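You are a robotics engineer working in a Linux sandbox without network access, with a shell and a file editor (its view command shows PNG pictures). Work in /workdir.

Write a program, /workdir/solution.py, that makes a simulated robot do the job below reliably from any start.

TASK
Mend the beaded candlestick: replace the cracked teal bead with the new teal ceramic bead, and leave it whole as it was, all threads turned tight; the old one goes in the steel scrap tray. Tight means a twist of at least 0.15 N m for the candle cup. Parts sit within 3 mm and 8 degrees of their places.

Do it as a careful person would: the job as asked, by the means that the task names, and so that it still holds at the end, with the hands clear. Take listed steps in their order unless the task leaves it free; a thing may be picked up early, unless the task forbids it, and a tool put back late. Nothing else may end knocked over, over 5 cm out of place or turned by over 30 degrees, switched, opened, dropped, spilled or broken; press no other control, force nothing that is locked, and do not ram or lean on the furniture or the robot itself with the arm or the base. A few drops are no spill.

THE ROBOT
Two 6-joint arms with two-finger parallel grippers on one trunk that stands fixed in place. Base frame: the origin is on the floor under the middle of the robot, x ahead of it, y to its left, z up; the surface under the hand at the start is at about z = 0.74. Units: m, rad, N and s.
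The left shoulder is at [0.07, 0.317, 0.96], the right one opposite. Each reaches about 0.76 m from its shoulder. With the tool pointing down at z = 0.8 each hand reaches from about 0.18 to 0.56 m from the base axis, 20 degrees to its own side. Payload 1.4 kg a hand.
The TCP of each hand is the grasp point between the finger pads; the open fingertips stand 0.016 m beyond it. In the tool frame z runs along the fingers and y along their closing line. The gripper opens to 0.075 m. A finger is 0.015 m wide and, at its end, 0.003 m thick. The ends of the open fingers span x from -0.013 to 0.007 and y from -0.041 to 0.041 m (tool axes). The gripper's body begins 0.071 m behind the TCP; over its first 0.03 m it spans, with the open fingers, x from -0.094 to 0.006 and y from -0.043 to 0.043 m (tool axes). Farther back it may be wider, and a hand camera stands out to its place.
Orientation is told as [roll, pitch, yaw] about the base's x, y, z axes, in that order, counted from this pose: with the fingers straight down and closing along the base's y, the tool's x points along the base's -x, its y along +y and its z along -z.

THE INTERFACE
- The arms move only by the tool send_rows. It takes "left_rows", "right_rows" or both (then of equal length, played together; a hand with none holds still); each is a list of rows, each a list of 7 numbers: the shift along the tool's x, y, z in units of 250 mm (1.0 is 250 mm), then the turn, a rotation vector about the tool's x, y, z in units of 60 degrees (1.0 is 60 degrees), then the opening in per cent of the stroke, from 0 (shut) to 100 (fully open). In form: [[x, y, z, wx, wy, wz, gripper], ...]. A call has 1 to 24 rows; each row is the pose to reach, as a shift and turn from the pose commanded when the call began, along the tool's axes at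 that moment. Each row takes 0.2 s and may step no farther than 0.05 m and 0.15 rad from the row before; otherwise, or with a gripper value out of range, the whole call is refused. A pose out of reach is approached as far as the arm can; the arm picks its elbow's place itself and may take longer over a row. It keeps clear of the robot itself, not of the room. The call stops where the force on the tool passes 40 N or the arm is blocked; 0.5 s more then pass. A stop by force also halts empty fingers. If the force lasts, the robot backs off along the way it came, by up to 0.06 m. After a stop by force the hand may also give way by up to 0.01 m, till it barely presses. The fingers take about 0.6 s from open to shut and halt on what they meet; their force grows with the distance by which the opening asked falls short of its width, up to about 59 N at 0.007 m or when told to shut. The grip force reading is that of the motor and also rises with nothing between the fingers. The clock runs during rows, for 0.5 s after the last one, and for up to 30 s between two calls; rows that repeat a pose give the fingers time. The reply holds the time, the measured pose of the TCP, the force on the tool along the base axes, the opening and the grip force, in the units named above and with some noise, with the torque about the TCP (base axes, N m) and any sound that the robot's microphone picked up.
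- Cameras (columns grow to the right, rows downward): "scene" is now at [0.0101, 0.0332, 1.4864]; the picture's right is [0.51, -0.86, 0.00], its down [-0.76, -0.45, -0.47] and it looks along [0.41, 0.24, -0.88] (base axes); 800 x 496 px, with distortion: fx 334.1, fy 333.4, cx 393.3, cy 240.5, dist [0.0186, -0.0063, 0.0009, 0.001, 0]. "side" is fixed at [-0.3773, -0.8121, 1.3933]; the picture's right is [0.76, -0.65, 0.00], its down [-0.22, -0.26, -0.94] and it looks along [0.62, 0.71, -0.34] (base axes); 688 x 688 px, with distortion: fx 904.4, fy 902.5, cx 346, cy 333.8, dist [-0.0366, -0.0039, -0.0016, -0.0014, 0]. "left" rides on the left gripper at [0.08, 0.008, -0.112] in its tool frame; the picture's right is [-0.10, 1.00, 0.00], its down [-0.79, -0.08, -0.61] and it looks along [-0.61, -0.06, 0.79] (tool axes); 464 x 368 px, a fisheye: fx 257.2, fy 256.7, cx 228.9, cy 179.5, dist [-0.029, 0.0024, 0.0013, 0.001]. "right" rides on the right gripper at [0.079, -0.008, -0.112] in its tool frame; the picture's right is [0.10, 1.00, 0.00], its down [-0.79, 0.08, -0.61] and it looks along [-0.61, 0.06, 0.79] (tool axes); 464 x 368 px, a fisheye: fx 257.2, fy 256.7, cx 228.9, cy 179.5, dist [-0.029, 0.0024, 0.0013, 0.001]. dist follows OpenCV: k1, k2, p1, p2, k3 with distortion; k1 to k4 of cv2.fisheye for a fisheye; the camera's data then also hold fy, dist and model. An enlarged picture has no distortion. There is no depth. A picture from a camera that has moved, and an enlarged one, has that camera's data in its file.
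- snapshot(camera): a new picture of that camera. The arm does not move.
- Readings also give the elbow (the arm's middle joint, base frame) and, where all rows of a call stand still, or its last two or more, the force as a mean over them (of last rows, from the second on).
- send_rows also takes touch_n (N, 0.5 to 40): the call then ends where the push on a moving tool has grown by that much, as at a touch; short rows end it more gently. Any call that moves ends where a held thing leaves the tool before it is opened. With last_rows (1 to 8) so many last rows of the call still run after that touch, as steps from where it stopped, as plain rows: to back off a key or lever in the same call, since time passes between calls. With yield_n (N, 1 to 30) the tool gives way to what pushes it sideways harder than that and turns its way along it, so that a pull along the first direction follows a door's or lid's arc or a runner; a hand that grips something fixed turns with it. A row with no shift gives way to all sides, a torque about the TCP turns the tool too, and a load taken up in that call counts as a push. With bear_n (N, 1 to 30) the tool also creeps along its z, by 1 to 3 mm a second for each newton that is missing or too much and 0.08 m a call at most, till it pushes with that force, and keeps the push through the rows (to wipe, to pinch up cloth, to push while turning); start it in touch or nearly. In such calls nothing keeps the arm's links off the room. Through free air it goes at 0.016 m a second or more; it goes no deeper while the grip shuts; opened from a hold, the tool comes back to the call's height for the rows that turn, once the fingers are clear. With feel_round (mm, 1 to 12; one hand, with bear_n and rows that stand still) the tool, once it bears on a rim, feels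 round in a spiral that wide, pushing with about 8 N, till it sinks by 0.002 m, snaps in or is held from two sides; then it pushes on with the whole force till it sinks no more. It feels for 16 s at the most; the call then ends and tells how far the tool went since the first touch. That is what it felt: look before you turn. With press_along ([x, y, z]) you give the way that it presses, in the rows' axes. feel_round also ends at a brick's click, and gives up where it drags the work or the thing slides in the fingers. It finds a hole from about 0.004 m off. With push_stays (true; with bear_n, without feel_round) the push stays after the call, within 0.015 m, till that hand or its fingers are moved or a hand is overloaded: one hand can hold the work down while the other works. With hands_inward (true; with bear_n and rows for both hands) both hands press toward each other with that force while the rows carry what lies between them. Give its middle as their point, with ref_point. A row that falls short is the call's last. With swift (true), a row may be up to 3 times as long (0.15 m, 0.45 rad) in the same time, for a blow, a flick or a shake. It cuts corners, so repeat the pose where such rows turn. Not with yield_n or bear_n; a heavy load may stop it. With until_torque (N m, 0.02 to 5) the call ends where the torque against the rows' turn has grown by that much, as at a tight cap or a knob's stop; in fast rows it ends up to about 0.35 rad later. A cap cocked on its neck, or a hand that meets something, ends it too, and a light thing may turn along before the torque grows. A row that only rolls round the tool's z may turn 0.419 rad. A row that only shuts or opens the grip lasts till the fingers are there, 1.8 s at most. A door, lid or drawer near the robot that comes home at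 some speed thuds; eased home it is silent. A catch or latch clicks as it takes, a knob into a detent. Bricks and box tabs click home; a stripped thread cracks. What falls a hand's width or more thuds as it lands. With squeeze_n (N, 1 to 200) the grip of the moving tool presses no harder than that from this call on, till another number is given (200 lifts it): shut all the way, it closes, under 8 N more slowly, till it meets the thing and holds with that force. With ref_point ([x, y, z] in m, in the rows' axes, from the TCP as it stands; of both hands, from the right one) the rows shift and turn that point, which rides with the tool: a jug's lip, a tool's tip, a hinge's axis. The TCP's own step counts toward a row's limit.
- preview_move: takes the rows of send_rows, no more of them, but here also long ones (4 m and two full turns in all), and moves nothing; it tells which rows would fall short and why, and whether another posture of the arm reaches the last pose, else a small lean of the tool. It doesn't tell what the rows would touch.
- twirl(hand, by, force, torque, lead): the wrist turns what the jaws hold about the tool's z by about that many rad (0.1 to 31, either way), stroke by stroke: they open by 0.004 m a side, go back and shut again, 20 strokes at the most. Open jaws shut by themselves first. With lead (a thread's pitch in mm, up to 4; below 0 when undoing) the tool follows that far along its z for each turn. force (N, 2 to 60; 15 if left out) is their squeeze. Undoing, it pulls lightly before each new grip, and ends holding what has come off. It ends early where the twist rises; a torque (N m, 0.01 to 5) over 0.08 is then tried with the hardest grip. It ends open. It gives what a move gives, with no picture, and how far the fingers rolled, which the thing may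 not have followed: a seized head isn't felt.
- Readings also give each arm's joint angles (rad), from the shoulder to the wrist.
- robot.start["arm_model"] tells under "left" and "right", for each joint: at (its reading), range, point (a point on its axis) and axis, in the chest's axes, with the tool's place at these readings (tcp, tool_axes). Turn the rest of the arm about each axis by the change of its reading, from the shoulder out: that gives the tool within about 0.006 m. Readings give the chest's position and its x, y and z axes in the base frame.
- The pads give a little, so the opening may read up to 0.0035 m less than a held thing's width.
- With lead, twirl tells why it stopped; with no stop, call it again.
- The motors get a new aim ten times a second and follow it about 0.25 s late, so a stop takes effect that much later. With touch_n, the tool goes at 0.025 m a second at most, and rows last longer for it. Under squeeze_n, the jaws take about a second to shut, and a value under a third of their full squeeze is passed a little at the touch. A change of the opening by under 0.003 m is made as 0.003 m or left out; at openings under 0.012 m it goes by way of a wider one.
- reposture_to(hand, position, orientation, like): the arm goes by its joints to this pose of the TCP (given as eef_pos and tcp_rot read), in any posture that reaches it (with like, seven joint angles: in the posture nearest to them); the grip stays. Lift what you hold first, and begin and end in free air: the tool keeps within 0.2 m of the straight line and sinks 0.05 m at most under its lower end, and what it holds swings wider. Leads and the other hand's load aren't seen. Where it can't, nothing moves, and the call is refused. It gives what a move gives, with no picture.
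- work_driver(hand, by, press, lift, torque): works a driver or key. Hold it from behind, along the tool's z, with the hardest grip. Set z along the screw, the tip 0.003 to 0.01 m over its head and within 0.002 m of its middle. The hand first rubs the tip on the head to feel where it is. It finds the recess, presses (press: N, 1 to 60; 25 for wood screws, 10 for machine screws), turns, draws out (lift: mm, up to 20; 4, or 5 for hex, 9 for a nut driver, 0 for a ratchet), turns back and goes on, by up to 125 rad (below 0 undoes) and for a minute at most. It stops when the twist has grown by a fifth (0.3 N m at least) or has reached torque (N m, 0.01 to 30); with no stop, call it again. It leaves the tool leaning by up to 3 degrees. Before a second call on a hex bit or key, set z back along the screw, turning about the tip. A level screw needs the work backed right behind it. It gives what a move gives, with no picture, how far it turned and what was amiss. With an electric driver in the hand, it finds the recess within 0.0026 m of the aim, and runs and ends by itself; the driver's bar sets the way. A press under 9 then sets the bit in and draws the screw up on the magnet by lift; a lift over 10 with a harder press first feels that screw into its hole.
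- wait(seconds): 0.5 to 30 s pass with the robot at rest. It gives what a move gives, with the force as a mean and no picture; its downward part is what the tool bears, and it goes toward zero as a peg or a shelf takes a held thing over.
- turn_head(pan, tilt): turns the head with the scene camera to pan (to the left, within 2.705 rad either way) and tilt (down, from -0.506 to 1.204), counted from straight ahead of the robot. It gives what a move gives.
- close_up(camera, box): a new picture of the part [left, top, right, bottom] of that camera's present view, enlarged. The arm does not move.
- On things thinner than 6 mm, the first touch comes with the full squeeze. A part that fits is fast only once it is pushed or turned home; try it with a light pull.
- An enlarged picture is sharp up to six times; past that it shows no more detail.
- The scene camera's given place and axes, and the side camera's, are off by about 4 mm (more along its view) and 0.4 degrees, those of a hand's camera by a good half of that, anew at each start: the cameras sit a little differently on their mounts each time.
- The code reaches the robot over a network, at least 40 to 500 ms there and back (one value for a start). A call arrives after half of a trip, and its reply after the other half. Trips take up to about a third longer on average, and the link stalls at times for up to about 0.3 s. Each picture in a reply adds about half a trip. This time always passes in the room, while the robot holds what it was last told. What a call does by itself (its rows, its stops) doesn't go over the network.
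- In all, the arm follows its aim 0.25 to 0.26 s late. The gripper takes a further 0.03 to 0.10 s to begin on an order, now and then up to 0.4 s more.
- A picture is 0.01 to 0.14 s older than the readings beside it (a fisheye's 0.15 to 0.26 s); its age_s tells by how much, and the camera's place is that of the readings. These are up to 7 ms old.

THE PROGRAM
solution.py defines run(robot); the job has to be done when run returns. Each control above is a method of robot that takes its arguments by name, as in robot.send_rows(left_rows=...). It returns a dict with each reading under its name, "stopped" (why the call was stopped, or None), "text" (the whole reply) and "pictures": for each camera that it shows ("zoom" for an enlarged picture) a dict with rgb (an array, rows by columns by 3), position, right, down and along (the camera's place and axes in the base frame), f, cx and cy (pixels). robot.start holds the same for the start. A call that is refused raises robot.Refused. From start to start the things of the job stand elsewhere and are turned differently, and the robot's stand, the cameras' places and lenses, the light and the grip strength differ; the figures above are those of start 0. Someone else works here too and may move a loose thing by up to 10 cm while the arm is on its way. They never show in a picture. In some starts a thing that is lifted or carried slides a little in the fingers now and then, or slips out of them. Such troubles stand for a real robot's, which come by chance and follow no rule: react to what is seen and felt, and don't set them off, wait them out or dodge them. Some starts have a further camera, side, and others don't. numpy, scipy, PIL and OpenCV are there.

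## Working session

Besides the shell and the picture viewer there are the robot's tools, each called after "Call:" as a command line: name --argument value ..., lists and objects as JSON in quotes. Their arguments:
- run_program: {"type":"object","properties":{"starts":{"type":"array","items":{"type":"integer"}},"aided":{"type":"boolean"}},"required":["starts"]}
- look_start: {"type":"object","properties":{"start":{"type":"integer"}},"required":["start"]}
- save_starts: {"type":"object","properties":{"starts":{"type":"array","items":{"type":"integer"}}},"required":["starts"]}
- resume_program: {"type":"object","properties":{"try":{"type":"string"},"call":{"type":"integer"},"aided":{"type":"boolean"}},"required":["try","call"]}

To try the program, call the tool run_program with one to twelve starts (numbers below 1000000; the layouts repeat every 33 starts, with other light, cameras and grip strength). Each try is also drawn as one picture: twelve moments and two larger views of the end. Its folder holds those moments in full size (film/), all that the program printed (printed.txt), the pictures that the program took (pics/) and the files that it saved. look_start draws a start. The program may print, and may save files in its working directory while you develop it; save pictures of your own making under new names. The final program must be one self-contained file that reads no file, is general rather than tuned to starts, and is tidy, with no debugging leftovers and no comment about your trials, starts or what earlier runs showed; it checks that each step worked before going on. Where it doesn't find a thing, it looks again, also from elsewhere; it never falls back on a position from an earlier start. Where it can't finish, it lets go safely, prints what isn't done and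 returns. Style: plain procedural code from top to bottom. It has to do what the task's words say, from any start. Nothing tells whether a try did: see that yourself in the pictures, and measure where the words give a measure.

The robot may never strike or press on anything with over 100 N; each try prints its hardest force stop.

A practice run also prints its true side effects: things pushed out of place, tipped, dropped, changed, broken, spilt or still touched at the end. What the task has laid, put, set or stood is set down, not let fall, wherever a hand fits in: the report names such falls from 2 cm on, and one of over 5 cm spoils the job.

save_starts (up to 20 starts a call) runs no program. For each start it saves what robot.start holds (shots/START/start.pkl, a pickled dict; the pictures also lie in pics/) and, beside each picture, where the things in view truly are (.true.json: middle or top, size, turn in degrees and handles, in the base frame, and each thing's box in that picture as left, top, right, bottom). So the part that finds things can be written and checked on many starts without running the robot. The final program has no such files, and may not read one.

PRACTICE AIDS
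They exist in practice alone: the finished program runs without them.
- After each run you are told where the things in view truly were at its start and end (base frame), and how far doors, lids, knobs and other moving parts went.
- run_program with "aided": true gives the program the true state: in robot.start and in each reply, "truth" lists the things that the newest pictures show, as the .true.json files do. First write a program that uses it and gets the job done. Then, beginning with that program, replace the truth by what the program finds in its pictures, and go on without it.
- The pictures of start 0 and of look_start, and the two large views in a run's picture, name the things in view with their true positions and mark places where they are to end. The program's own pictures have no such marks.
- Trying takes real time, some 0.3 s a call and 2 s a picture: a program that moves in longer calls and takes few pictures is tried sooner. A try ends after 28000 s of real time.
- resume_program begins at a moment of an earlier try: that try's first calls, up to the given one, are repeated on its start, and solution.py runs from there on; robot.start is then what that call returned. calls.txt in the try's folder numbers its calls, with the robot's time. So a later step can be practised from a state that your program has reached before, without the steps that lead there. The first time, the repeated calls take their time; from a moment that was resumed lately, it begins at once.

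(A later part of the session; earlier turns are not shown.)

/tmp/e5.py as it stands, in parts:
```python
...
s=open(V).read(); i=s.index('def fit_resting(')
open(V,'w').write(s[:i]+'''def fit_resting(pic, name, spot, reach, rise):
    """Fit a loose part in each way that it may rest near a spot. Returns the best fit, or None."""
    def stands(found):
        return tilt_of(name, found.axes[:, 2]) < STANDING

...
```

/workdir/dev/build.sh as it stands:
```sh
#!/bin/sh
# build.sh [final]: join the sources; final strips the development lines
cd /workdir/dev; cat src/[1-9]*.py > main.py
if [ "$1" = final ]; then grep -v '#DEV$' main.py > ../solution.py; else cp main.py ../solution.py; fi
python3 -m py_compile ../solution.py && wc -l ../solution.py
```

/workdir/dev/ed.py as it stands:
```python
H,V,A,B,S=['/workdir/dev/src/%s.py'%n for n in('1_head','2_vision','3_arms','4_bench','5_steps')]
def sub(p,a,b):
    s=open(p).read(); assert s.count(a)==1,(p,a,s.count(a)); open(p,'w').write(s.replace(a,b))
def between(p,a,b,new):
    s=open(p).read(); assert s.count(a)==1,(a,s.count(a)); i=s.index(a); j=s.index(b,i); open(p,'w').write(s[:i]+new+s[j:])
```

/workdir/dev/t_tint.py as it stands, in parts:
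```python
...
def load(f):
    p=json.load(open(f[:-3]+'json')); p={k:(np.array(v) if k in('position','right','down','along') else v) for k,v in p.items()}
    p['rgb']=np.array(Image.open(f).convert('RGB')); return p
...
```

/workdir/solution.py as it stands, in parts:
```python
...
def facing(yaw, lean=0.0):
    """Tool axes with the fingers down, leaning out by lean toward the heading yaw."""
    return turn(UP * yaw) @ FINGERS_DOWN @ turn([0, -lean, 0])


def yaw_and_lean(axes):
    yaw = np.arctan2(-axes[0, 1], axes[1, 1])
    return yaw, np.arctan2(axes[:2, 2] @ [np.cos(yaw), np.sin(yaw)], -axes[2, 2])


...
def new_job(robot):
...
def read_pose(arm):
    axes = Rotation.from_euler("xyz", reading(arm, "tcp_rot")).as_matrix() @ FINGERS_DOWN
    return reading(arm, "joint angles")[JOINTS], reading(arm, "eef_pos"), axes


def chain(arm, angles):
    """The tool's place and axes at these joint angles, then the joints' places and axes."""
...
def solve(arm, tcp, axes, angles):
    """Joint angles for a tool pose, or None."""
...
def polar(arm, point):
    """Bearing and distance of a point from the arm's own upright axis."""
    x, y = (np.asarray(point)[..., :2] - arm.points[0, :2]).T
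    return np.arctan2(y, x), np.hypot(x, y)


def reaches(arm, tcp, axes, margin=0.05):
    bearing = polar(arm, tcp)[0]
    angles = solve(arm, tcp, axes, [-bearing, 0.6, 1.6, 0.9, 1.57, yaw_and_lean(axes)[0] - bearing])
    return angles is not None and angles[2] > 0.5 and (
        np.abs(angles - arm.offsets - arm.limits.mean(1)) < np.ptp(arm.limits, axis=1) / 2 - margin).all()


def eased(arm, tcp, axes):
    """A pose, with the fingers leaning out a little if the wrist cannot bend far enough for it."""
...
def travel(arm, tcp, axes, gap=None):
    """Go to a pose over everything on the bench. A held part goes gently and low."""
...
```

```bash
cd /workdir; cat > dev/t_rows.py <<'E'
import sys,pickle,numpy as np,importlib.util
from scipy.spatial.transform import Rotation
spec=importlib.util.spec_from_file_location('M',sys.argv[1]); M=importlib.util.module_from_spec(spec); spec.loader.exec_module(M)
st=pickle.load(open('/workdir/shots/105/start.pkl','rb'))
class R:
    start=st; bad=[]; n=0
    class Refused(Exception): pass
    def send_rows(s,**k):
        rows=np.array([[0]*7]+k[arm.name+'_rows']); s.n+=1
        d=np.linalg.norm(np.diff(rows[:,:3],axis=0),axis=1)*.25; T=Rotation.from_rotvec(rows[:,3:6]*np.pi/3); a=(T[:-1].inv()*T[1:]).magnitude()
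        if d.max()>.05 or a.max()>.15: s.bad.append((round(d.max(),4),round(a.max(),3)))
        q,p,A=M.read_pose(arm)
        for r,t in zip(rows,T.as_matrix()):
            x=M.solve(arm,p+A@r[:3]*.25,A@t,q); q=q if x is None else x
        return put(q)
def put(q):
    p,A=M.chain(arm,q)[:2]; full=np.zeros(7); full[M.JOINTS]=q
    r={arm.name+'_joint angles':full,arm.name+'_eef_pos':p,arm.name+'_tcp_rot':Rotation.from_matrix(A@M.FINGERS_DOWN).as_euler('xyz'),'stopped':None,'text':''}
    job.now.update(r); return r
rob=R(); job=M.new_job(rob); rng=np.random.default_rng(0); fell=0
for i in range(400):
    arm=job.arms[i%2]; arm.offsets=np.radians(rng.normal(size=6)*[.1,.2,.2,2,2,2]); ends=[]
    for high in rng.permutation([0,1]):
        b=rng.uniform(-1,.4)*np.sign(arm.points[0,1]); r=rng.uniform(.33,.407) if high else rng.uniform(.27,.48)
        ends.append((np.r_[arm.points[0,:2]+r*np.array([np.cos(b),np.sin(b)]),.74+(rng.choice([.19,.21,.215]) if high else .08)],M.facing(b+rng.uniform(-1.6,1.6),0 if high else rng.choice([0,0,.3]))))
    p,A=M.eased(arm,*ends[0]); b=M.polar(arm,p)[0]; q=M.solve(arm,p,A,[-b,.6,1.6,.9,1.57,M.yaw_and_lean(A)[0]-b])
    if q is None: continue
    put(q-arm.offsets)
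    try: M.travel(arm,*ends[1],0.05)
    except M.Mishap: fell+=1
print(rob.n,fell,rob.bad)
E
python3 dev/t_rows.py solution.py
```

```text
462 0 [(np.float64(0.0351), np.float64(0.195))]
```

```bash
cd /workdir; sed -e 's/range(400)/range(2000)/' -e 's/s.bad.append((round(d.max(),4),round(a.max(),3)))/s.bad.append(1); print(round(d.max(),4),round(a.max(),3),a.argmax(),len(a),[round(x,2) for x in LE[-len(a):][max(0,a.argmax()-3):a.argmax()+3]],np.round([[*M.polar(arm,e[0]),e[0][2],*M.yaw_and_lean(e[1])] for e in ends],2).tolist())/' -e 's/^rob=R();/LE=[]; ea=M.eased\ndef eased(arm,p,A):\n    r=ea(arm,p,A); LE.append(float(np.linalg.norm(M.turn_of(r[1]@A.T))) if M.reaches(arm,*r,0.025) else -1); return r\nM.eased=eased\nrob=R();/' dev/t_rows.py > dev/t_rows2.py; time python3 dev/t_rows2.py solution.py
```

```text
0.0351 0.195 13 20 [0.0, 0.0, 0.17, -1, -1, -1] [[0.54, 0.28, 0.82, 0.65, 0.0], [0.78, 0.33, 0.93, 2.09, 0.0]]
0.0434 0.226 9 24 [-1, -1, -1, 0.19, 0.0, 0.0] [[0.75, 0.36, 0.82, 2.34, 0.0], [-0.34, 0.36, 0.93, -0.83, 0.0]]
0.0435 0.207 8 14 [-1, -1, -1, 0.2, 0.0, 0.0] [[0.85, 0.35, 0.82, 1.98, 0.0], [0.12, 0.38, 0.93, 1.37, 0.0]]
0.0318 0.223 22 24 [0.0, 0.0, 0.0, 0.19, -1] [[0.66, 0.47, 0.82, -0.32, 0.0], [0.57, 0.33, 0.95, 1.89, 0.0]]
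2315 0 [1, 1, 1, 1]
real	2m28.976s
user	2m27.961s
sys	0m0.072s
```

```bash
cd /workdir; python3 - <<'E'
import pickle,numpy as np,importlib.util
spec=importlib.util.spec_from_file_location('M','solution.py'); M=importlib.util.module_from_spec(spec); spec.loader.exec_module(M)
class R: start=pickle.load(open('/workdir/shots/105/start.pkl','rb'))
job=M.new_job(R()); arm=job.arms[1]; print(arm.limits.T, arm.points[0])
np.set_printoptions(precision=2,suppress=True)
for b in (.3,.55,.8):
  for tw in (1.0,1.3,1.6):
    p=np.r_[arm.points[0,:2]+.33*np.array([np.cos(b),np.sin(b)]),.95]; A=M.facing(b+tw)
    print(b,tw,M.solve(arm,p,A,[-b,.6,1.6,.9,1.57,tw]),M.reaches(arm,p,A,.025))
E
```

```text
[[-2.58309 -1.53589  0.03491 -1.53589  0.03491 -2.05949]
 [ 3.01942  2.05949  3.05433  1.53589  3.10669  2.05949]] [ 0.06   -0.3001  0.9191]
0.3 1.0 [ 0.4   0.32  1.57  1.25  1.57 -0.9 ] True
0.3 1.3 [0.42 0.28 1.62 1.24 1.57 5.11] False
0.3 1.6 [0.43 0.23 1.68 1.23 1.57 4.82] False
0.55 1.0 [ 0.65  0.32  1.57  1.25  1.57 -0.9 ] True
0.55 1.3 [0.67 0.28 1.62 1.24 1.57 5.11] False
0.55 1.6 [0.68 0.23 1.68 1.23 1.57 4.82] False
0.8 1.0 [0.9  0.32 1.57 1.25 1.57 5.39] False
0.8 1.3 [0.92 0.28 1.62 1.24 1.57 5.11] False
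0.8 1.6 [0.93 0.23 1.68 1.23 1.57 4.82] False
```

```bash
cd /workdir; python3 - <<'E'
import sys; sys.path.insert(0,'dev')
from ed import *
sub(A,"""    bearing = polar(arm, tcp)[0]
    angles = solve(arm, tcp, axes, [-bearing, 0.6, 1.6, 0.9, 1.57, yaw_and_lean(axes)[0] - bearing])
""","""    bearing, side = polar(arm, tcp)[0], np.sign(arm.points[0, 1])
    angles = solve(arm, tcp, axes, [-side * bearing, 0.6, 1.6, 0.9, 1.57, side * (yaw_and_lean(axes)[0] - bearing)])
""")
E
sh dev/build.sh final; python3 - <<'E'
import pickle,numpy as np,importlib.util,glob
spec=importlib.util.spec_from_file_location('M','solution.py'); M=importlib.util.module_from_spec(spec); spec.loader.exec_module(M)
np.set_printoptions(precision=2,suppress=True)
class R: start=pickle.load(open('/workdir/shots/105/start.pkl','rb'))
job=M.new_job(R())
for arm in job.arms:
  s=np.sign(arm.points[0,1]); print(arm.name,arm.limits.T.tolist()[0][::5],arm.limits.T.tolist()[1][::5])
  for b,tw in ((.3,1.8),(.8,-1.8),(-1.1,1.5),(-1.1,-1.8)):
    p=np.r_[arm.points[0,:2]+.36*np.array([np.cos(b),np.sin(b)]),.92]; A=M.facing(b+tw)
    print(b,tw,M.solve(arm,p,A,[-s*b,.6,1.6,.9,1.57,s*tw]),M.reaches(arm,p,A,.025))
E
sed -i 's/\[-b,.6,1.6,.9,1.57,M.yaw_and_lean(A)\[0\]-b\]/[-b*np.sign(arm.points[0,1]),.6,1.6,.9,1.57,(M.yaw_and_lean(A)[0]-b)*np.sign(arm.points[0,1])]/' dev/t_rows2.py; time python3 dev/t_rows2.py solution.py
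```

```text
1627 ../solution.py
left [-2.58309, -2.05949] [3.01942, 2.05949]
0.3 1.8 [-0.42  0.33  1.68  1.13  1.57  1.68] True
0.8 -1.8 [-0.68  0.33  1.68  1.13  1.57 -1.68] True
-1.1 1.5 [0.98 0.38 1.61 1.15 1.57 1.38] True
-1.1 -1.8 [ 1.22  0.33  1.68  1.13  1.57 -1.68] True
right [-2.58309, -2.05949] [3.01942, 2.05949]
0.3 1.8 [ 0.42  0.33  1.68  1.13  1.57 -1.68] True
0.8 -1.8 [0.68 0.33 1.68 1.13 1.57 1.68] True
-1.1 1.5 [-0.98  0.38  1.61  1.15  1.57 -1.38] True
-1.1 -1.8 [-1.22  0.33  1.68  1.13  1.57  1.68] True
2319 0 []
real	1m35.172s
user	1m34.596s
sys	0m0.063s
```

```bash
cd /workdir; cp solution.py dev/final_v3.py; python3 - <<'E'
import json,glob
out={}
for s in range(900,980):
    for f in glob.glob('shots/%d/pics/*.true.json'%s):
        j=json.load(open(f)); L=j if isinstance(j,list) else j.get('things',j.get('truth',[]))
        for t in L:
            if t.get('name')=='candlestick foot': out.setdefault(s%33,{})['s']=(t.get('centre') or t.get('middle'))[:2]
            if 'scrap tray' in t.get('name',''): out.setdefault(s%33,{})['t']=(t.get('centre') or t.get('middle') or t.get('top'))[:2]
print(' '.join('%d:%.2f/%.2f'%(k,v['s'][1],v.get('t',[0,9])[1]) for k,v in sorted(out.items())))
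E
```

```text
0:0.38/-0.05 1:0.23/0.00 2:0.25/-0.10 3:0.14/-0.10 4:0.14/-0.05 5:0.18/-0.05 6:0.10/-0.15 7:0.19/-0.04 8:0.03/-0.15 9:0.01/-0.20 10:0.17/-0.15 11:0.27/0.01 12:0.15/-0.15 13:0.15/-0.05 14:0.21/0.00 15:0.15/-0.05 16:-0.09/-0.35 17:0.24/-0.05 18:0.24/-0.15 19:0.25/-0.05 20:0.27/0.00 21:0.20/-0.05 22:0.14/-0.15 23:0.37/0.21 24:0.25/-0.10 25:-0.09/-0.31 26:0.27/0.02 27:-0.02/-0.20 28:0.23/-0.05 29:0.27/-0.05 30:0.22/0.17 31:0.23/-0.15 32:0.12/-0.20
```

Call:
run_program --starts '[203,206,207,214,220,223,225,228,230,247,256,258]'

```text
start 203: the program ran to its end; ended at 728 s after 391 calls; force stops 0; side effects: none; picture: runs/044_start203/film.png
truly, at the start (base frame, m): candlestick foot middle [0.451, 0.18, 0.817], turned -99.0 degrees; blue ceramic bead middle [0.451, 0.18, 0.774], turned -99.0 degrees; brass spacer middle [0.451, 0.18, 0.793], turned -99.0 degrees; teal ceramic bead middle [0.494, 0.386, 0.755], turned 157.0 degrees; brass spacer middle [0.451, 0.18, 0.836], turned -99.0 degrees; red melon bead middle [0.451, 0.18, 0.853], turned -99.0 degrees; white ceramic bead middle [0.451, 0.18, 0.874], turned -99.0 degrees; candle cup middle [0.451, 0.18, 0.902], turned -99.0 degrees; cracked teal bead middle [0.451, 0.18, 0.814], turned -99.0 degrees; w scrap tray top [0.59, -0.05, 0.744], turned -90.0 degrees; steel scrap tray middle [0.59, -0.05, 0.75], turned -90.0 degrees
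truly, at the end (base frame, m): candlestick foot middle [0.446, 0.18, 0.817], turned -98.0 degrees; blue ceramic bead middle [0.446, 0.18, 0.774], turned -98.0 degrees; brass spacer middle [0.446, 0.18, 0.793], turned -98.0 degrees; teal ceramic bead middle [0.446, 0.18, 0.814], turned 38.0 degrees; brass spacer middle [0.447, 0.18, 0.836], turned -99.0 degrees; red melon bead middle [0.446, 0.18, 0.853], turned -99.0 degrees; white ceramic bead middle [0.446, 0.18, 0.874], turned -99.0 degrees; candle cup middle [0.446, 0.18, 0.902], turned -44.0 degrees; cracked teal bead middle [0.587, -0.055, 0.759], turned 155.0 degrees; w scrap tray top [0.591, -0.051, 0.744], turned -90.0 degrees
Done: the new bead is on, the cup is tight and the cracked bead is in the tray.

start 206: the program ran to its end; ended at 694 s after 415 calls; force stops 0; side effects: none; picture: runs/044_start206/film.png
truly, at the start (base frame, m): candlestick foot middle [0.407, 0.03, 0.817], turned -52.0 degrees; blue ceramic bead middle [0.407, 0.03, 0.774], turned -52.0 degrees; brass spacer middle [0.407, 0.03, 0.793], turned -52.0 degrees; teal ceramic bead middle [0.291, 0.161, 0.755], turned -132.0 degrees; brass spacer middle [0.407, 0.03, 0.836], turned -52.0 degrees; red melon bead middle [0.407, 0.03, 0.853], turned -52.0 degrees; white ceramic bead middle [0.407, 0.03, 0.874], turned -52.0 degrees; candle cup middle [0.407, 0.03, 0.902], turned -52.0 degrees; cracked teal bead middle [0.407, 0.03, 0.814], turned -52.0 degrees; w scrap tray top [0.44, -0.15, 0.744], turned -90.0 degrees; steel scrap tray middle [0.44, -0.15, 0.75], turned -90.0 degrees; leaflet middle [0.631, 0.089, 0.873], turned -88.0 degrees
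truly, at the end (base frame, m): candlestick foot middle [0.402, 0.025, 0.817], turned -51.0 degrees; blue ceramic bead middle [0.402, 0.025, 0.774], turned -51.0 degrees; brass spacer middle [0.402, 0.025, 0.793], turned -51.0 degrees; teal ceramic bead middle [0.403, 0.025, 0.814], turned 134.0 degrees; brass spacer middle [0.402, 0.025, 0.836], turned -98.0 degrees; red melon bead middle [0.402, 0.025, 0.853], turned -73.0 degrees; white ceramic bead middle [0.402, 0.025, 0.874], turned -52.0 degrees; candle cup middle [0.402, 0.025, 0.902], turned -15.0 degrees; cracked teal bead middle [0.449, -0.157, 0.759], turned -56.0 degrees; w scrap tray top [0.44, -0.15, 0.744], turned -90.0 degrees
Looking again, because the red part is not where it was.
Looking again, because the cup part slipped out of the fingers.
Done: the new bead is on, the cup is tight and the cracked bead is in the tray.

start 207: the program ran to its end; ended at 725 s after 386 calls; force stops 0; side effects: none; picture: runs/044_start207/film.png
truly, at the start (base frame, m): candlestick foot middle [0.449, 0.007, 0.817], turned -13.0 degrees; blue ceramic bead middle [0.449, 0.007, 0.774], turned -13.0 degrees; brass spacer middle [0.449, 0.007, 0.793], turned -13.0 degrees; teal ceramic bead middle [0.411, 0.162, 0.755], turned -55.0 degrees; brass spacer middle [0.449, 0.007, 0.836], turned -13.0 degrees; red melon bead middle [0.449, 0.007, 0.853], turned -13.0 degrees; white ceramic bead middle [0.449, 0.007, 0.874], turned -13.0 degrees; candle cup middle [0.449, 0.007, 0.902], turned -13.0 degrees; cracked teal bead middle [0.449, 0.007, 0.814], turned -13.0 degrees; w scrap tray top [0.49, -0.2, 0.744], turned -90.0 degrees; steel scrap tray middle [0.49, -0.2, 0.75],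 turned -90.0 degrees
truly, at the end (base frame, m): candlestick foot middle [0.444, 0.008, 0.817], turned -15.0 degrees; blue ceramic bead middle [0.444, 0.008, 0.774], turned -15.0 degrees; brass spacer middle [0.444, 0.008, 0.793], turned -15.0 degrees; teal ceramic bead middle [0.443, 0.008, 0.814], turned -33.0 degrees; brass spacer middle [0.443, 0.008, 0.836], turned -17.0 degrees; red melon bead middle [0.443, 0.008, 0.853], turned -16.0 degrees; white ceramic bead middle [0.443, 0.008, 0.874], turned -17.0 degrees; candle cup middle [0.444, 0.008, 0.902], turned 45.0 degrees; cracked teal bead middle [0.492, -0.192, 0.759], turned -103.0 degrees; w scrap tray top [0.49, -0.2, 0.744], turned -90.0 degrees
Done: the new bead is on, the cup is tight and the cracked bead is in the tray.

start 214: the program ran to its end; ended at 647 s after 353 calls; force stops 0; side effects: none; picture: runs/044_start214/film.png
truly, at the start (base frame, m): candlestick foot middle [0.357, -0.089, 0.817], turned -119.0 degrees; blue ceramic bead middle [0.357, -0.089, 0.774], turned -119.0 degrees; brass spacer middle [0.357, -0.089, 0.793], turned -119.0 degrees; teal ceramic bead middle [0.441, 0.03, 0.755], turned 21.0 degrees; brass spacer middle [0.357, -0.089, 0.836], turned -119.0 degrees; red melon bead middle [0.357, -0.089, 0.853], turned -119.0 degrees; white ceramic bead middle [0.357, -0.089, 0.874], turned -119.0 degrees; candle cup middle [0.357, -0.089, 0.902], turned -119.0 degrees; cracked teal bead middle [0.357, -0.089, 0.814], turned -119.0 degrees; w scrap tray top [0.276, -0.347, 0.744], turned -135.0 degrees; steel scrap tray middle [0.276, -0.347, 0.75], turned -135.0 degrees; leaflet middle [0.601, -0.23, 0.873], turned -146.0 degrees
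truly, at the end (base frame, m): candlestick foot middle [0.357, -0.09, 0.817], turned -119.0 degrees; blue ceramic bead middle [0.357, -0.09, 0.774], turned -119.0 degrees; brass spacer middle [0.357, -0.09, 0.793], turned -119.0 degrees; teal ceramic bead middle [0.358, -0.09, 0.814], turned -49.0 degrees; brass spacer middle [0.358, -0.089, 0.836], turned -120.0 degrees; red melon bead middle [0.357, -0.089, 0.853], turned -132.0 degrees; white ceramic bead middle [0.357, -0.089, 0.874], turned -97.0 degrees; candle cup middle [0.357, -0.09, 0.902], turned -67.0 degrees; cracked teal bead middle [0.273, -0.349, 0.759], turned 144.0 degrees; w scrap tray top [0.276, -0.347, 0.744], turned -135.0 degrees; steel scrap tray middle [0.276, -0.347, 0.75], turned -135.0 degrees; pack of steel rods middle [0.421, -0.746, 0.77], turned -132.0 degrees
Done: the new bead is on, the cup is tight and the cracked bead is in the tray.

start 220: the program ran to its end; ended at 622 s after 346 calls; force stops 0; side effects: none; picture: runs/044_start220/film.png
truly, at the start (base frame, m): candlestick foot middle [0.375, 0.142, 0.817], turned -124.0 degrees; blue ceramic bead middle [0.375, 0.142, 0.774], turned -124.0 degrees; brass spacer middle [0.375, 0.142, 0.793], turned -124.0 degrees; teal ceramic bead middle [0.255, 0.294, 0.755], turned 65.0 degrees; brass spacer middle [0.375, 0.142, 0.836], turned -124.0 degrees; red melon bead middle [0.375, 0.142, 0.853], turned -124.0 degrees; white ceramic bead middle [0.375, 0.142, 0.874], turned -124.0 degrees; candle cup middle [0.375, 0.142, 0.902], turned -124.0 degrees; cracked teal bead middle [0.375, 0.142, 0.814], turned -124.0 degrees; w scrap tray top [0.44, -0.15, 0.744], turned -90.0 degrees; steel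 scrap tray middle [0.44, -0.15, 0.75], turned -90.0 degrees; leaflet middle [0.721, 0.163, 0.873], turned -87.0 degrees
truly, at the end (base frame, m): candlestick foot middle [0.374, 0.141, 0.817], turned -124.0 degrees; blue ceramic bead middle [0.374, 0.141, 0.774], turned -124.0 degrees; brass spacer middle [0.374, 0.141, 0.793], turned -124.0 degrees; teal ceramic bead middle [0.374, 0.141, 0.814], turned -50.0 degrees; brass spacer middle [0.375, 0.141, 0.836], turned -125.0 degrees; red melon bead middle [0.374, 0.14, 0.853], turned -126.0 degrees; white ceramic bead middle [0.375, 0.141, 0.874], turned -125.0 degrees; candle cup middle [0.374, 0.141, 0.902], turned -77.0 degrees; cracked teal bead middle [0.45, -0.157, 0.759], turned -149.0 degrees; w scrap tray top [0.44, -0.15, 0.744], turned -90.0 degrees
Done: the new bead is on, the cup is tight and the cracked bead is in the tray.

start 223: the program ran to its end; ended at 724 s after 398 calls; force stops 0; side effects: none; picture: runs/044_start223/film.png
truly, at the start (base frame, m): candlestick foot middle [0.454, -0.085, 0.817], turned -74.0 degrees; blue ceramic bead middle [0.454, -0.085, 0.774], turned -74.0 degrees; brass spacer middle [0.454, -0.085, 0.793], turned -74.0 degrees; teal ceramic bead middle [0.529, 0.11, 0.755], turned 150.0 degrees; brass spacer middle [0.454, -0.085, 0.836], turned -74.0 degrees; red melon bead middle [0.454, -0.085, 0.853], turned -74.0 degrees; white ceramic bead middle [0.454, -0.085, 0.874], turned -74.0 degrees; candle cup middle [0.454, -0.085, 0.902], turned -74.0 degrees; cracked teal bead middle [0.454, -0.085, 0.814], turned -74.0 degrees; w scrap tray top [0.311, -0.311, 0.744], turned -135.0 degrees; steel scrap tray middle [0.311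, -0.311, 0.75], turned -135.0 degrees; leaflet middle [0.665, -0.297, 0.873], turned -145.0 degrees
truly, at the end (base frame, m): candlestick foot middle [0.45, -0.081, 0.817], turned -73.0 degrees; blue ceramic bead middle [0.45, -0.081, 0.774], turned -74.0 degrees; brass spacer middle [0.45, -0.081, 0.793], turned -74.0 degrees; teal ceramic bead middle [0.45, -0.081, 0.814], turned 161.0 degrees; brass spacer middle [0.451, -0.081, 0.836], turned -74.0 degrees; red melon bead middle [0.45, -0.082, 0.853], turned -76.0 degrees; white ceramic bead middle [0.451, -0.081, 0.874], turned -73.0 degrees; candle cup middle [0.45, -0.081, 0.902], turned -32.0 degrees; cracked teal bead middle [0.309, -0.313, 0.759], turned -150.0 degrees; w scrap tray top [0.311, -0.311, 0.744], turned -135.0 degrees; steel scrap tray middle [0.311, -0.311, 0.75], turned -135.0 degrees; pack of steel rods middle [0.456, -0.711, 0.77], turned -132.0 degrees
Done: the new bead is on, the cup is tight and the cracked bead is in the tray.

start 225: the program ran to its end; ended at 711 s after 390 calls; force stops 0; side effects: none; picture: runs/044_start225/film.png
truly, at the start (base frame, m): candlestick foot middle [0.458, -0.021, 0.817], turned -124.0 degrees; blue ceramic bead middle [0.458, -0.021, 0.774], turned -124.0 degrees; brass spacer middle [0.458, -0.021, 0.793], turned -124.0 degrees; teal ceramic bead middle [0.543, 0.127, 0.755], turned 44.0 degrees; brass spacer middle [0.458, -0.021, 0.836], turned -124.0 degrees; red melon bead middle [0.458, -0.021, 0.853], turned -124.0 degrees; white ceramic bead middle [0.458, -0.021, 0.874], turned -124.0 degrees; candle cup middle [0.458, -0.021, 0.902], turned -124.0 degrees; cracked teal bead middle [0.458,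 -0.021, 0.814], turned -124.0 degrees; w scrap tray top [0.54, -0.2, 0.744], turned -90.0 degrees; steel scrap tray middle [0.54, -0.2, 0.75], turned -90.0 degrees
truly, at the end (base frame, m): candlestick foot middle [0.454, -0.025, 0.817], turned -123.0 degrees; blue ceramic bead middle [0.454, -0.026, 0.774], turned -123.0 degrees; brass spacer middle [0.454, -0.026, 0.793], turned -123.0 degrees; teal ceramic bead middle [0.454, -0.026, 0.814], turned 93.0 degrees; brass spacer middle [0.455, -0.026, 0.836], turned -123.0 degrees; red melon bead middle [0.455, -0.026, 0.853], turned -125.0 degrees; white ceramic bead middle [0.454, -0.026, 0.874], turned -122.0 degrees; candle cup middle [0.454, -0.025, 0.902], turned -74.0 degrees; cracked teal bead middle [0.538, -0.206, 0.759], turned -145.0 degrees; w scrap tray top [0.54, -0.2, 0.744], turned -90.0 degrees
Done: the new bead is on, the cup is tight and the cracked bead is in the tray.

start 228: the program ran to its end; ended at 688 s after 390 calls; force stops 0; side effects: none; picture: runs/044_start228/film.png
truly, at the start (base frame, m): candlestick foot middle [0.45, 0.218, 0.817], turned -106.0 degrees; blue ceramic bead middle [0.45, 0.218, 0.774], turned -106.0 degrees; brass spacer middle [0.45, 0.218, 0.793], turned -106.0 degrees; teal ceramic bead middle [0.421, 0.377, 0.755], turned 72.0 degrees; brass spacer middle [0.45, 0.218, 0.836], turned -106.0 degrees; red melon bead middle [0.45, 0.218, 0.853], turned -106.0 degrees; white ceramic bead middle [0.45, 0.218, 0.874], turned -106.0 degrees; candle cup middle [0.45, 0.218, 0.902], turned -106.0 degrees; cracked teal bead middle [0.45, 0.218, 0.814], turned -106.0 degrees; w scrap tray top [0.619, 0.173, 0.744], turned 93.0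 degrees; steel scrap tray middle [0.619, 0.173, 0.75], turned 93.0 degrees
truly, at the end (base frame, m): candlestick foot middle [0.451, 0.222, 0.817], turned -106.0 degrees; blue ceramic bead middle [0.451, 0.222, 0.774], turned -107.0 degrees; brass spacer middle [0.451, 0.222, 0.793], turned -107.0 degrees; teal ceramic bead middle [0.451, 0.222, 0.814], turned 46.0 degrees; brass spacer middle [0.452, 0.222, 0.836], turned -107.0 degrees; red melon bead middle [0.451, 0.223, 0.853], turned -108.0 degrees; white ceramic bead middle [0.451, 0.222, 0.874], turned -108.0 degrees; candle cup middle [0.451, 0.222, 0.902], turned -87.0 degrees; cracked teal bead middle [0.616, 0.185, 0.759], turned -131.0 degrees; w scrap tray top [0.619, 0.173, 0.744], turned 93.0 degrees
Done: the new bead is on, the cup is tight and the cracked bead is in the tray.

start 230: the program ran to its end; ended at 742 s after 441 calls; force stops 0; side effects: none; picture: runs/044_start230/film.png
truly, at the start (base frame, m): candlestick foot middle [0.442, 0.117, 0.817], turned -64.0 degrees; blue ceramic bead middle [0.442, 0.117, 0.774], turned -64.0 degrees; brass spacer middle [0.442, 0.117, 0.793], turned -64.0 degrees; teal ceramic bead middle [0.32, 0.155, 0.755], turned -135.0 degrees; brass spacer middle [0.442, 0.117, 0.836], turned -64.0 degrees; red melon bead middle [0.442, 0.117, 0.853], turned -64.0 degrees; white ceramic bead middle [0.442, 0.117, 0.874], turned -64.0 degrees; candle cup middle [0.442, 0.117, 0.902], turned -64.0 degrees; cracked teal bead middle [0.442, 0.117, 0.814], turned -64.0 degrees; w scrap tray top [0.49, -0.2, 0.744], turned -90.0 degrees; steel scrap tray middle [0.49, -0.2, 0.75], turned -90.0 degrees; leaflet middle [0.683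, 0.166, 0.873], turned -86.0 degrees
truly, at the end (base frame, m): candlestick foot middle [0.444, 0.122, 0.817], turned -64.0 degrees; blue ceramic bead middle [0.444, 0.122, 0.774], turned -64.0 degrees; brass spacer middle [0.444, 0.122, 0.793], turned -64.0 degrees; teal ceramic bead middle [0.444, 0.122, 0.814], turned -166.0 degrees; brass spacer middle [0.444, 0.121, 0.836], turned -35.0 degrees; red melon bead middle [0.445, 0.122, 0.853], turned -36.0 degrees; white ceramic bead middle [0.444, 0.122, 0.874], turned -36.0 degrees; candle cup middle [0.444, 0.122, 0.902], turned -19.0 degrees; cracked teal bead middle [0.484, -0.202, 0.759], turned -43.0 degrees; w scrap tray top [0.49, -0.2, 0.744], turned -90.0 degrees
Looking again, because the new part slipped out of the fingers.
Done: the new bead is on, the cup is tight and the cracked bead is in the tray.

start 247: the program ran to its end; ended at 749 s after 369 calls; force stops 0; side effects: none; picture: runs/044_start247/film.png
truly, at the start (base frame, m): candlestick foot middle [0.357, -0.089, 0.817], turned -119.0 degrees; blue ceramic bead middle [0.357, -0.089, 0.774], turned -119.0 degrees; brass spacer middle [0.357, -0.089, 0.793], turned -119.0 degrees; teal ceramic bead middle [0.441, 0.03, 0.755], turned 21.0 degrees; brass spacer middle [0.357, -0.089, 0.836], turned -119.0 degrees; red melon bead middle [0.357, -0.089, 0.853], turned -119.0 degrees; white ceramic bead middle [0.357, -0.089, 0.874], turned -119.0 degrees; candle cup middle [0.357, -0.089, 0.902], turned -119.0 degrees; cracked teal bead middle [0.357, -0.089, 0.814], turned -119.0 degrees; w scrap tray top [0.276, -0.347, 0.744], turned -135.0 degrees; steel scrap tray middle [0.276, -0.347, 0.75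], turned -135.0 degrees; leaflet middle [0.601, -0.23, 0.873], turned -146.0 degrees
truly, at the end (base frame, m): candlestick foot middle [0.355, -0.089, 0.817], turned -118.0 degrees; blue ceramic bead middle [0.355, -0.089, 0.774], turned -119.0 degrees; brass spacer middle [0.355, -0.089, 0.793], turned -119.0 degrees; teal ceramic bead middle [0.356, -0.089, 0.814], turned -53.0 degrees; brass spacer middle [0.356, -0.089, 0.836], turned 179.0 degrees; red melon bead middle [0.356, -0.089, 0.853], turned -119.0 degrees; white ceramic bead middle [0.356, -0.089, 0.874], turned -119.0 degrees; candle cup middle [0.355, -0.089, 0.902], turned -78.0 degrees; cracked teal bead middle [0.274, -0.349, 0.759], turned 147.0 degrees; w scrap tray top [0.276, -0.347, 0.744], turned -135.0 degrees; steel scrap tray middle [0.276, -0.347, 0.75], turned -135.0 degrees; pack of steel rods middle [0.421, -0.746, 0.77], turned -132.0 degrees
Looking again, because the spacer part is not where it was.
Done: the new bead is on, the cup is tight and the cracked bead is in the tray.

start 256: the program ran to its end; ended at 678 s after 403 calls; force stops 0; side effects: none; picture: runs/044_start256/film.png
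truly, at the start (base frame, m): candlestick foot middle [0.454, -0.085, 0.817], turned -74.0 degrees; blue ceramic bead middle [0.454, -0.085, 0.774], turned -74.0 degrees; brass spacer middle [0.454, -0.085, 0.793], turned -74.0 degrees; teal ceramic bead middle [0.529, 0.11, 0.755], turned 150.0 degrees; brass spacer middle [0.454, -0.085, 0.836], turned -74.0 degrees; red melon bead middle [0.454, -0.085, 0.853], turned -74.0 degrees; white ceramic bead middle [0.454, -0.085, 0.874], turned -74.0 degrees; candle cup middle [0.454, -0.085, 0.902], turned -74.0 degrees; cracked teal bead middle [0.454, -0.085, 0.814], turned -74.0 degrees; w scrap tray top [0.311, -0.311, 0.744], turned -135.0 degrees; steel scrap tray middle [0.311, -0.311, 0.75], turned -135.0 degrees; leaflet middle [0.665, -0.297, 0.873], turned -145.0 degrees
truly, at the end (base frame, m): candlestick foot middle [0.45, -0.083, 0.817], turned -74.0 degrees; blue ceramic bead middle [0.45, -0.083, 0.774], turned -74.0 degrees; brass spacer middle [0.45, -0.083, 0.793], turned -74.0 degrees; teal ceramic bead middle [0.45, -0.082, 0.814], turned 137.0 degrees; brass spacer middle [0.45, -0.082, 0.836], turned -75.0 degrees; red melon bead middle [0.45, -0.083, 0.853], turned -75.0 degrees; white ceramic bead middle [0.45, -0.083, 0.874], turned -75.0 degrees; candle cup middle [0.45, -0.083, 0.902], turned -36.0 degrees; cracked teal bead middle [0.312, -0.313, 0.759], turned -149.0 degrees; w scrap tray top [0.311, -0.311, 0.744], turned -135.0 degrees; steel scrap tray middle [0.311, -0.311, 0.75], turned -135.0 degrees; pack of steel rods middle [0.456, -0.711, 0.77], turned -132.0 degrees
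Done: the new bead is on, the cup is tight and the cracked bead is in the tray.

start 258: the program ran to its end; ended at 729 s after 398 calls; force stops 0; side effects: none; picture: runs/044_start258/film.png
truly, at the start (base frame, m): candlestick foot middle [0.458, -0.021, 0.817], turned -124.0 degrees; blue ceramic bead middle [0.458, -0.021, 0.774], turned -124.0 degrees; brass spacer middle [0.458, -0.021, 0.793], turned -124.0 degrees; teal ceramic bead middle [0.543, 0.127, 0.755], turned 44.0 degrees; brass spacer middle [0.458, -0.021, 0.836], turned -124.0 degrees; red melon bead middle [0.458, -0.021, 0.853], turned -124.0 degrees; white ceramic bead middle [0.458, -0.021, 0.874], turned -124.0 degrees; candle cup middle [0.458, -0.021, 0.902], turned -124.0 degrees; cracked teal bead middle [0.458, -0.021, 0.814], turned -124.0 degrees; w scrap tray top [0.54, -0.2, 0.744], turned -90.0 degrees; steel scrap tray middle [0.54, -0.2, 0.75], turned -90.0 degrees
truly, at the end (base frame, m): candlestick foot middle [0.456, -0.027, 0.817], turned -122.0 degrees; blue ceramic bead middle [0.456, -0.027, 0.774], turned -122.0 degrees; brass spacer middle [0.456, -0.027, 0.793], turned -122.0 degrees; teal ceramic bead middle [0.457, -0.028, 0.814], turned -43.0 degrees; brass spacer middle [0.456, -0.028, 0.836], turned -124.0 degrees; red melon bead middle [0.456, -0.028, 0.853], turned -123.0 degrees; white ceramic bead middle [0.456, -0.028, 0.874], turned -124.0 degrees; candle cup middle [0.456, -0.027, 0.902], turned -73.0 degrees; cracked teal bead middle [0.538, -0.204, 0.759], turned -146.0 degrees; w scrap tray top [0.54, -0.2, 0.744], turned -90.0 degrees
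Done: the new bead is on, the cup is tight and the cracked bead is in the tray.
```

```bash
cd /workdir; cmp solution.py runs/044_start203/solution.py && echo same; python3 - <<'E'
import glob,cv2,numpy as np
T=[]
for d in sorted(glob.glob('runs/044_*')):
    im=cv2.imread(d+'/film.png')[400:600,960:1280]; im=cv2.resize(im,(400,250),interpolation=cv2.INTER_CUBIC); cv2.putText(im,d[-3:],(340,20),0,.6,(0,255,255),2); T.append(im)
cv2.imwrite('dev/m.png',np.vstack([np.hstack(T[i:i+3]) for i in range(0,12,3)]))
E
awk 'length>120' solution.py | wc -l; grep -c 'dbg\|truth' solution.py
```

```text
same
0
0
```

View /workdir/dev/m.png

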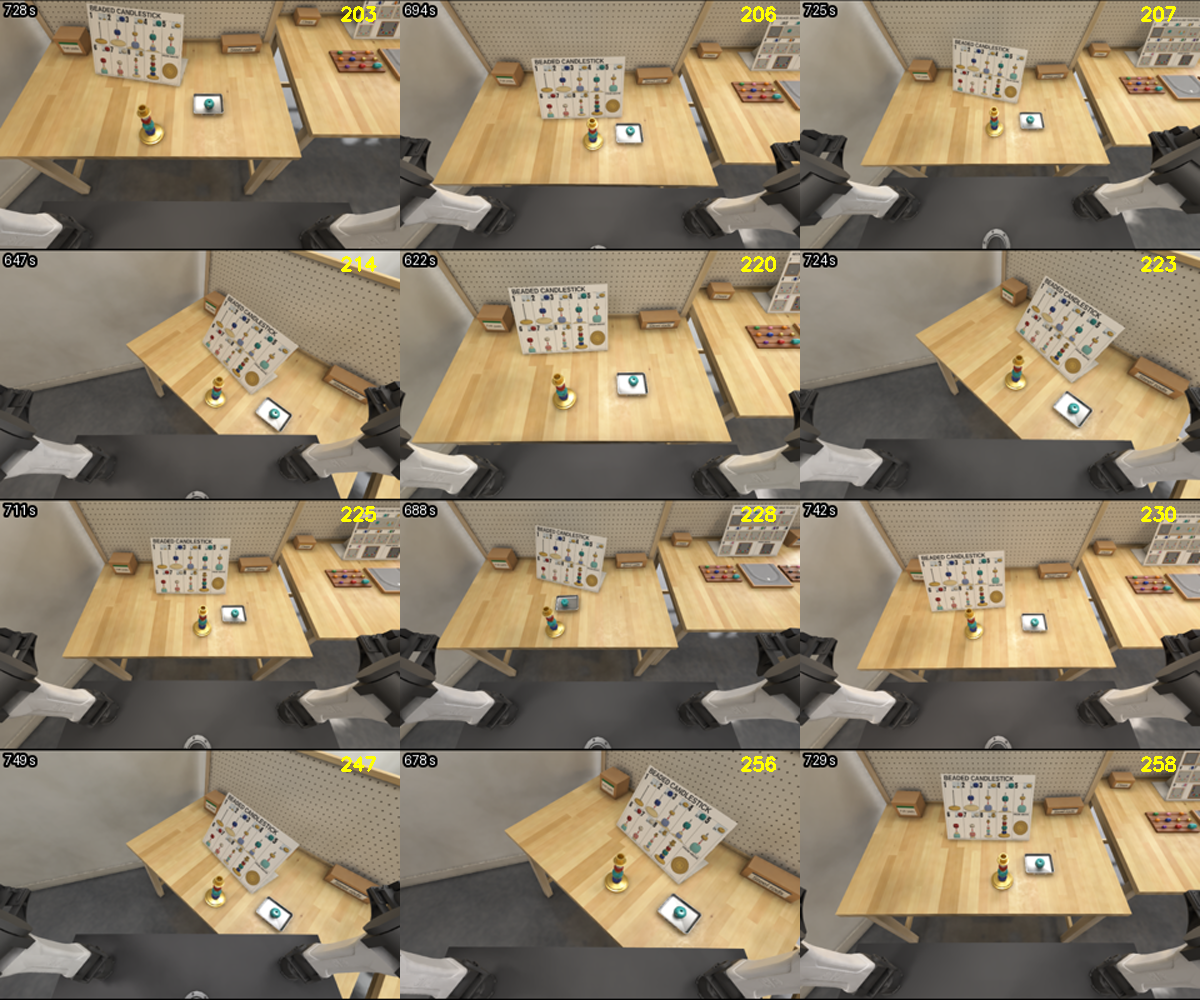

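```bash
cd /workdir && cmp solution.py dev/final_v3.py && echo "same as tested version" && python3 -m py_compile solution.py && echo compiles && wc -l solution.py && grep -nE "truth|open\(|pickle|dbg|imread|np\.load" solution.py; echo "grep rc: $?"
```

```text
same as tested version
compiles
1627 solution.py
grep rc: 1
```

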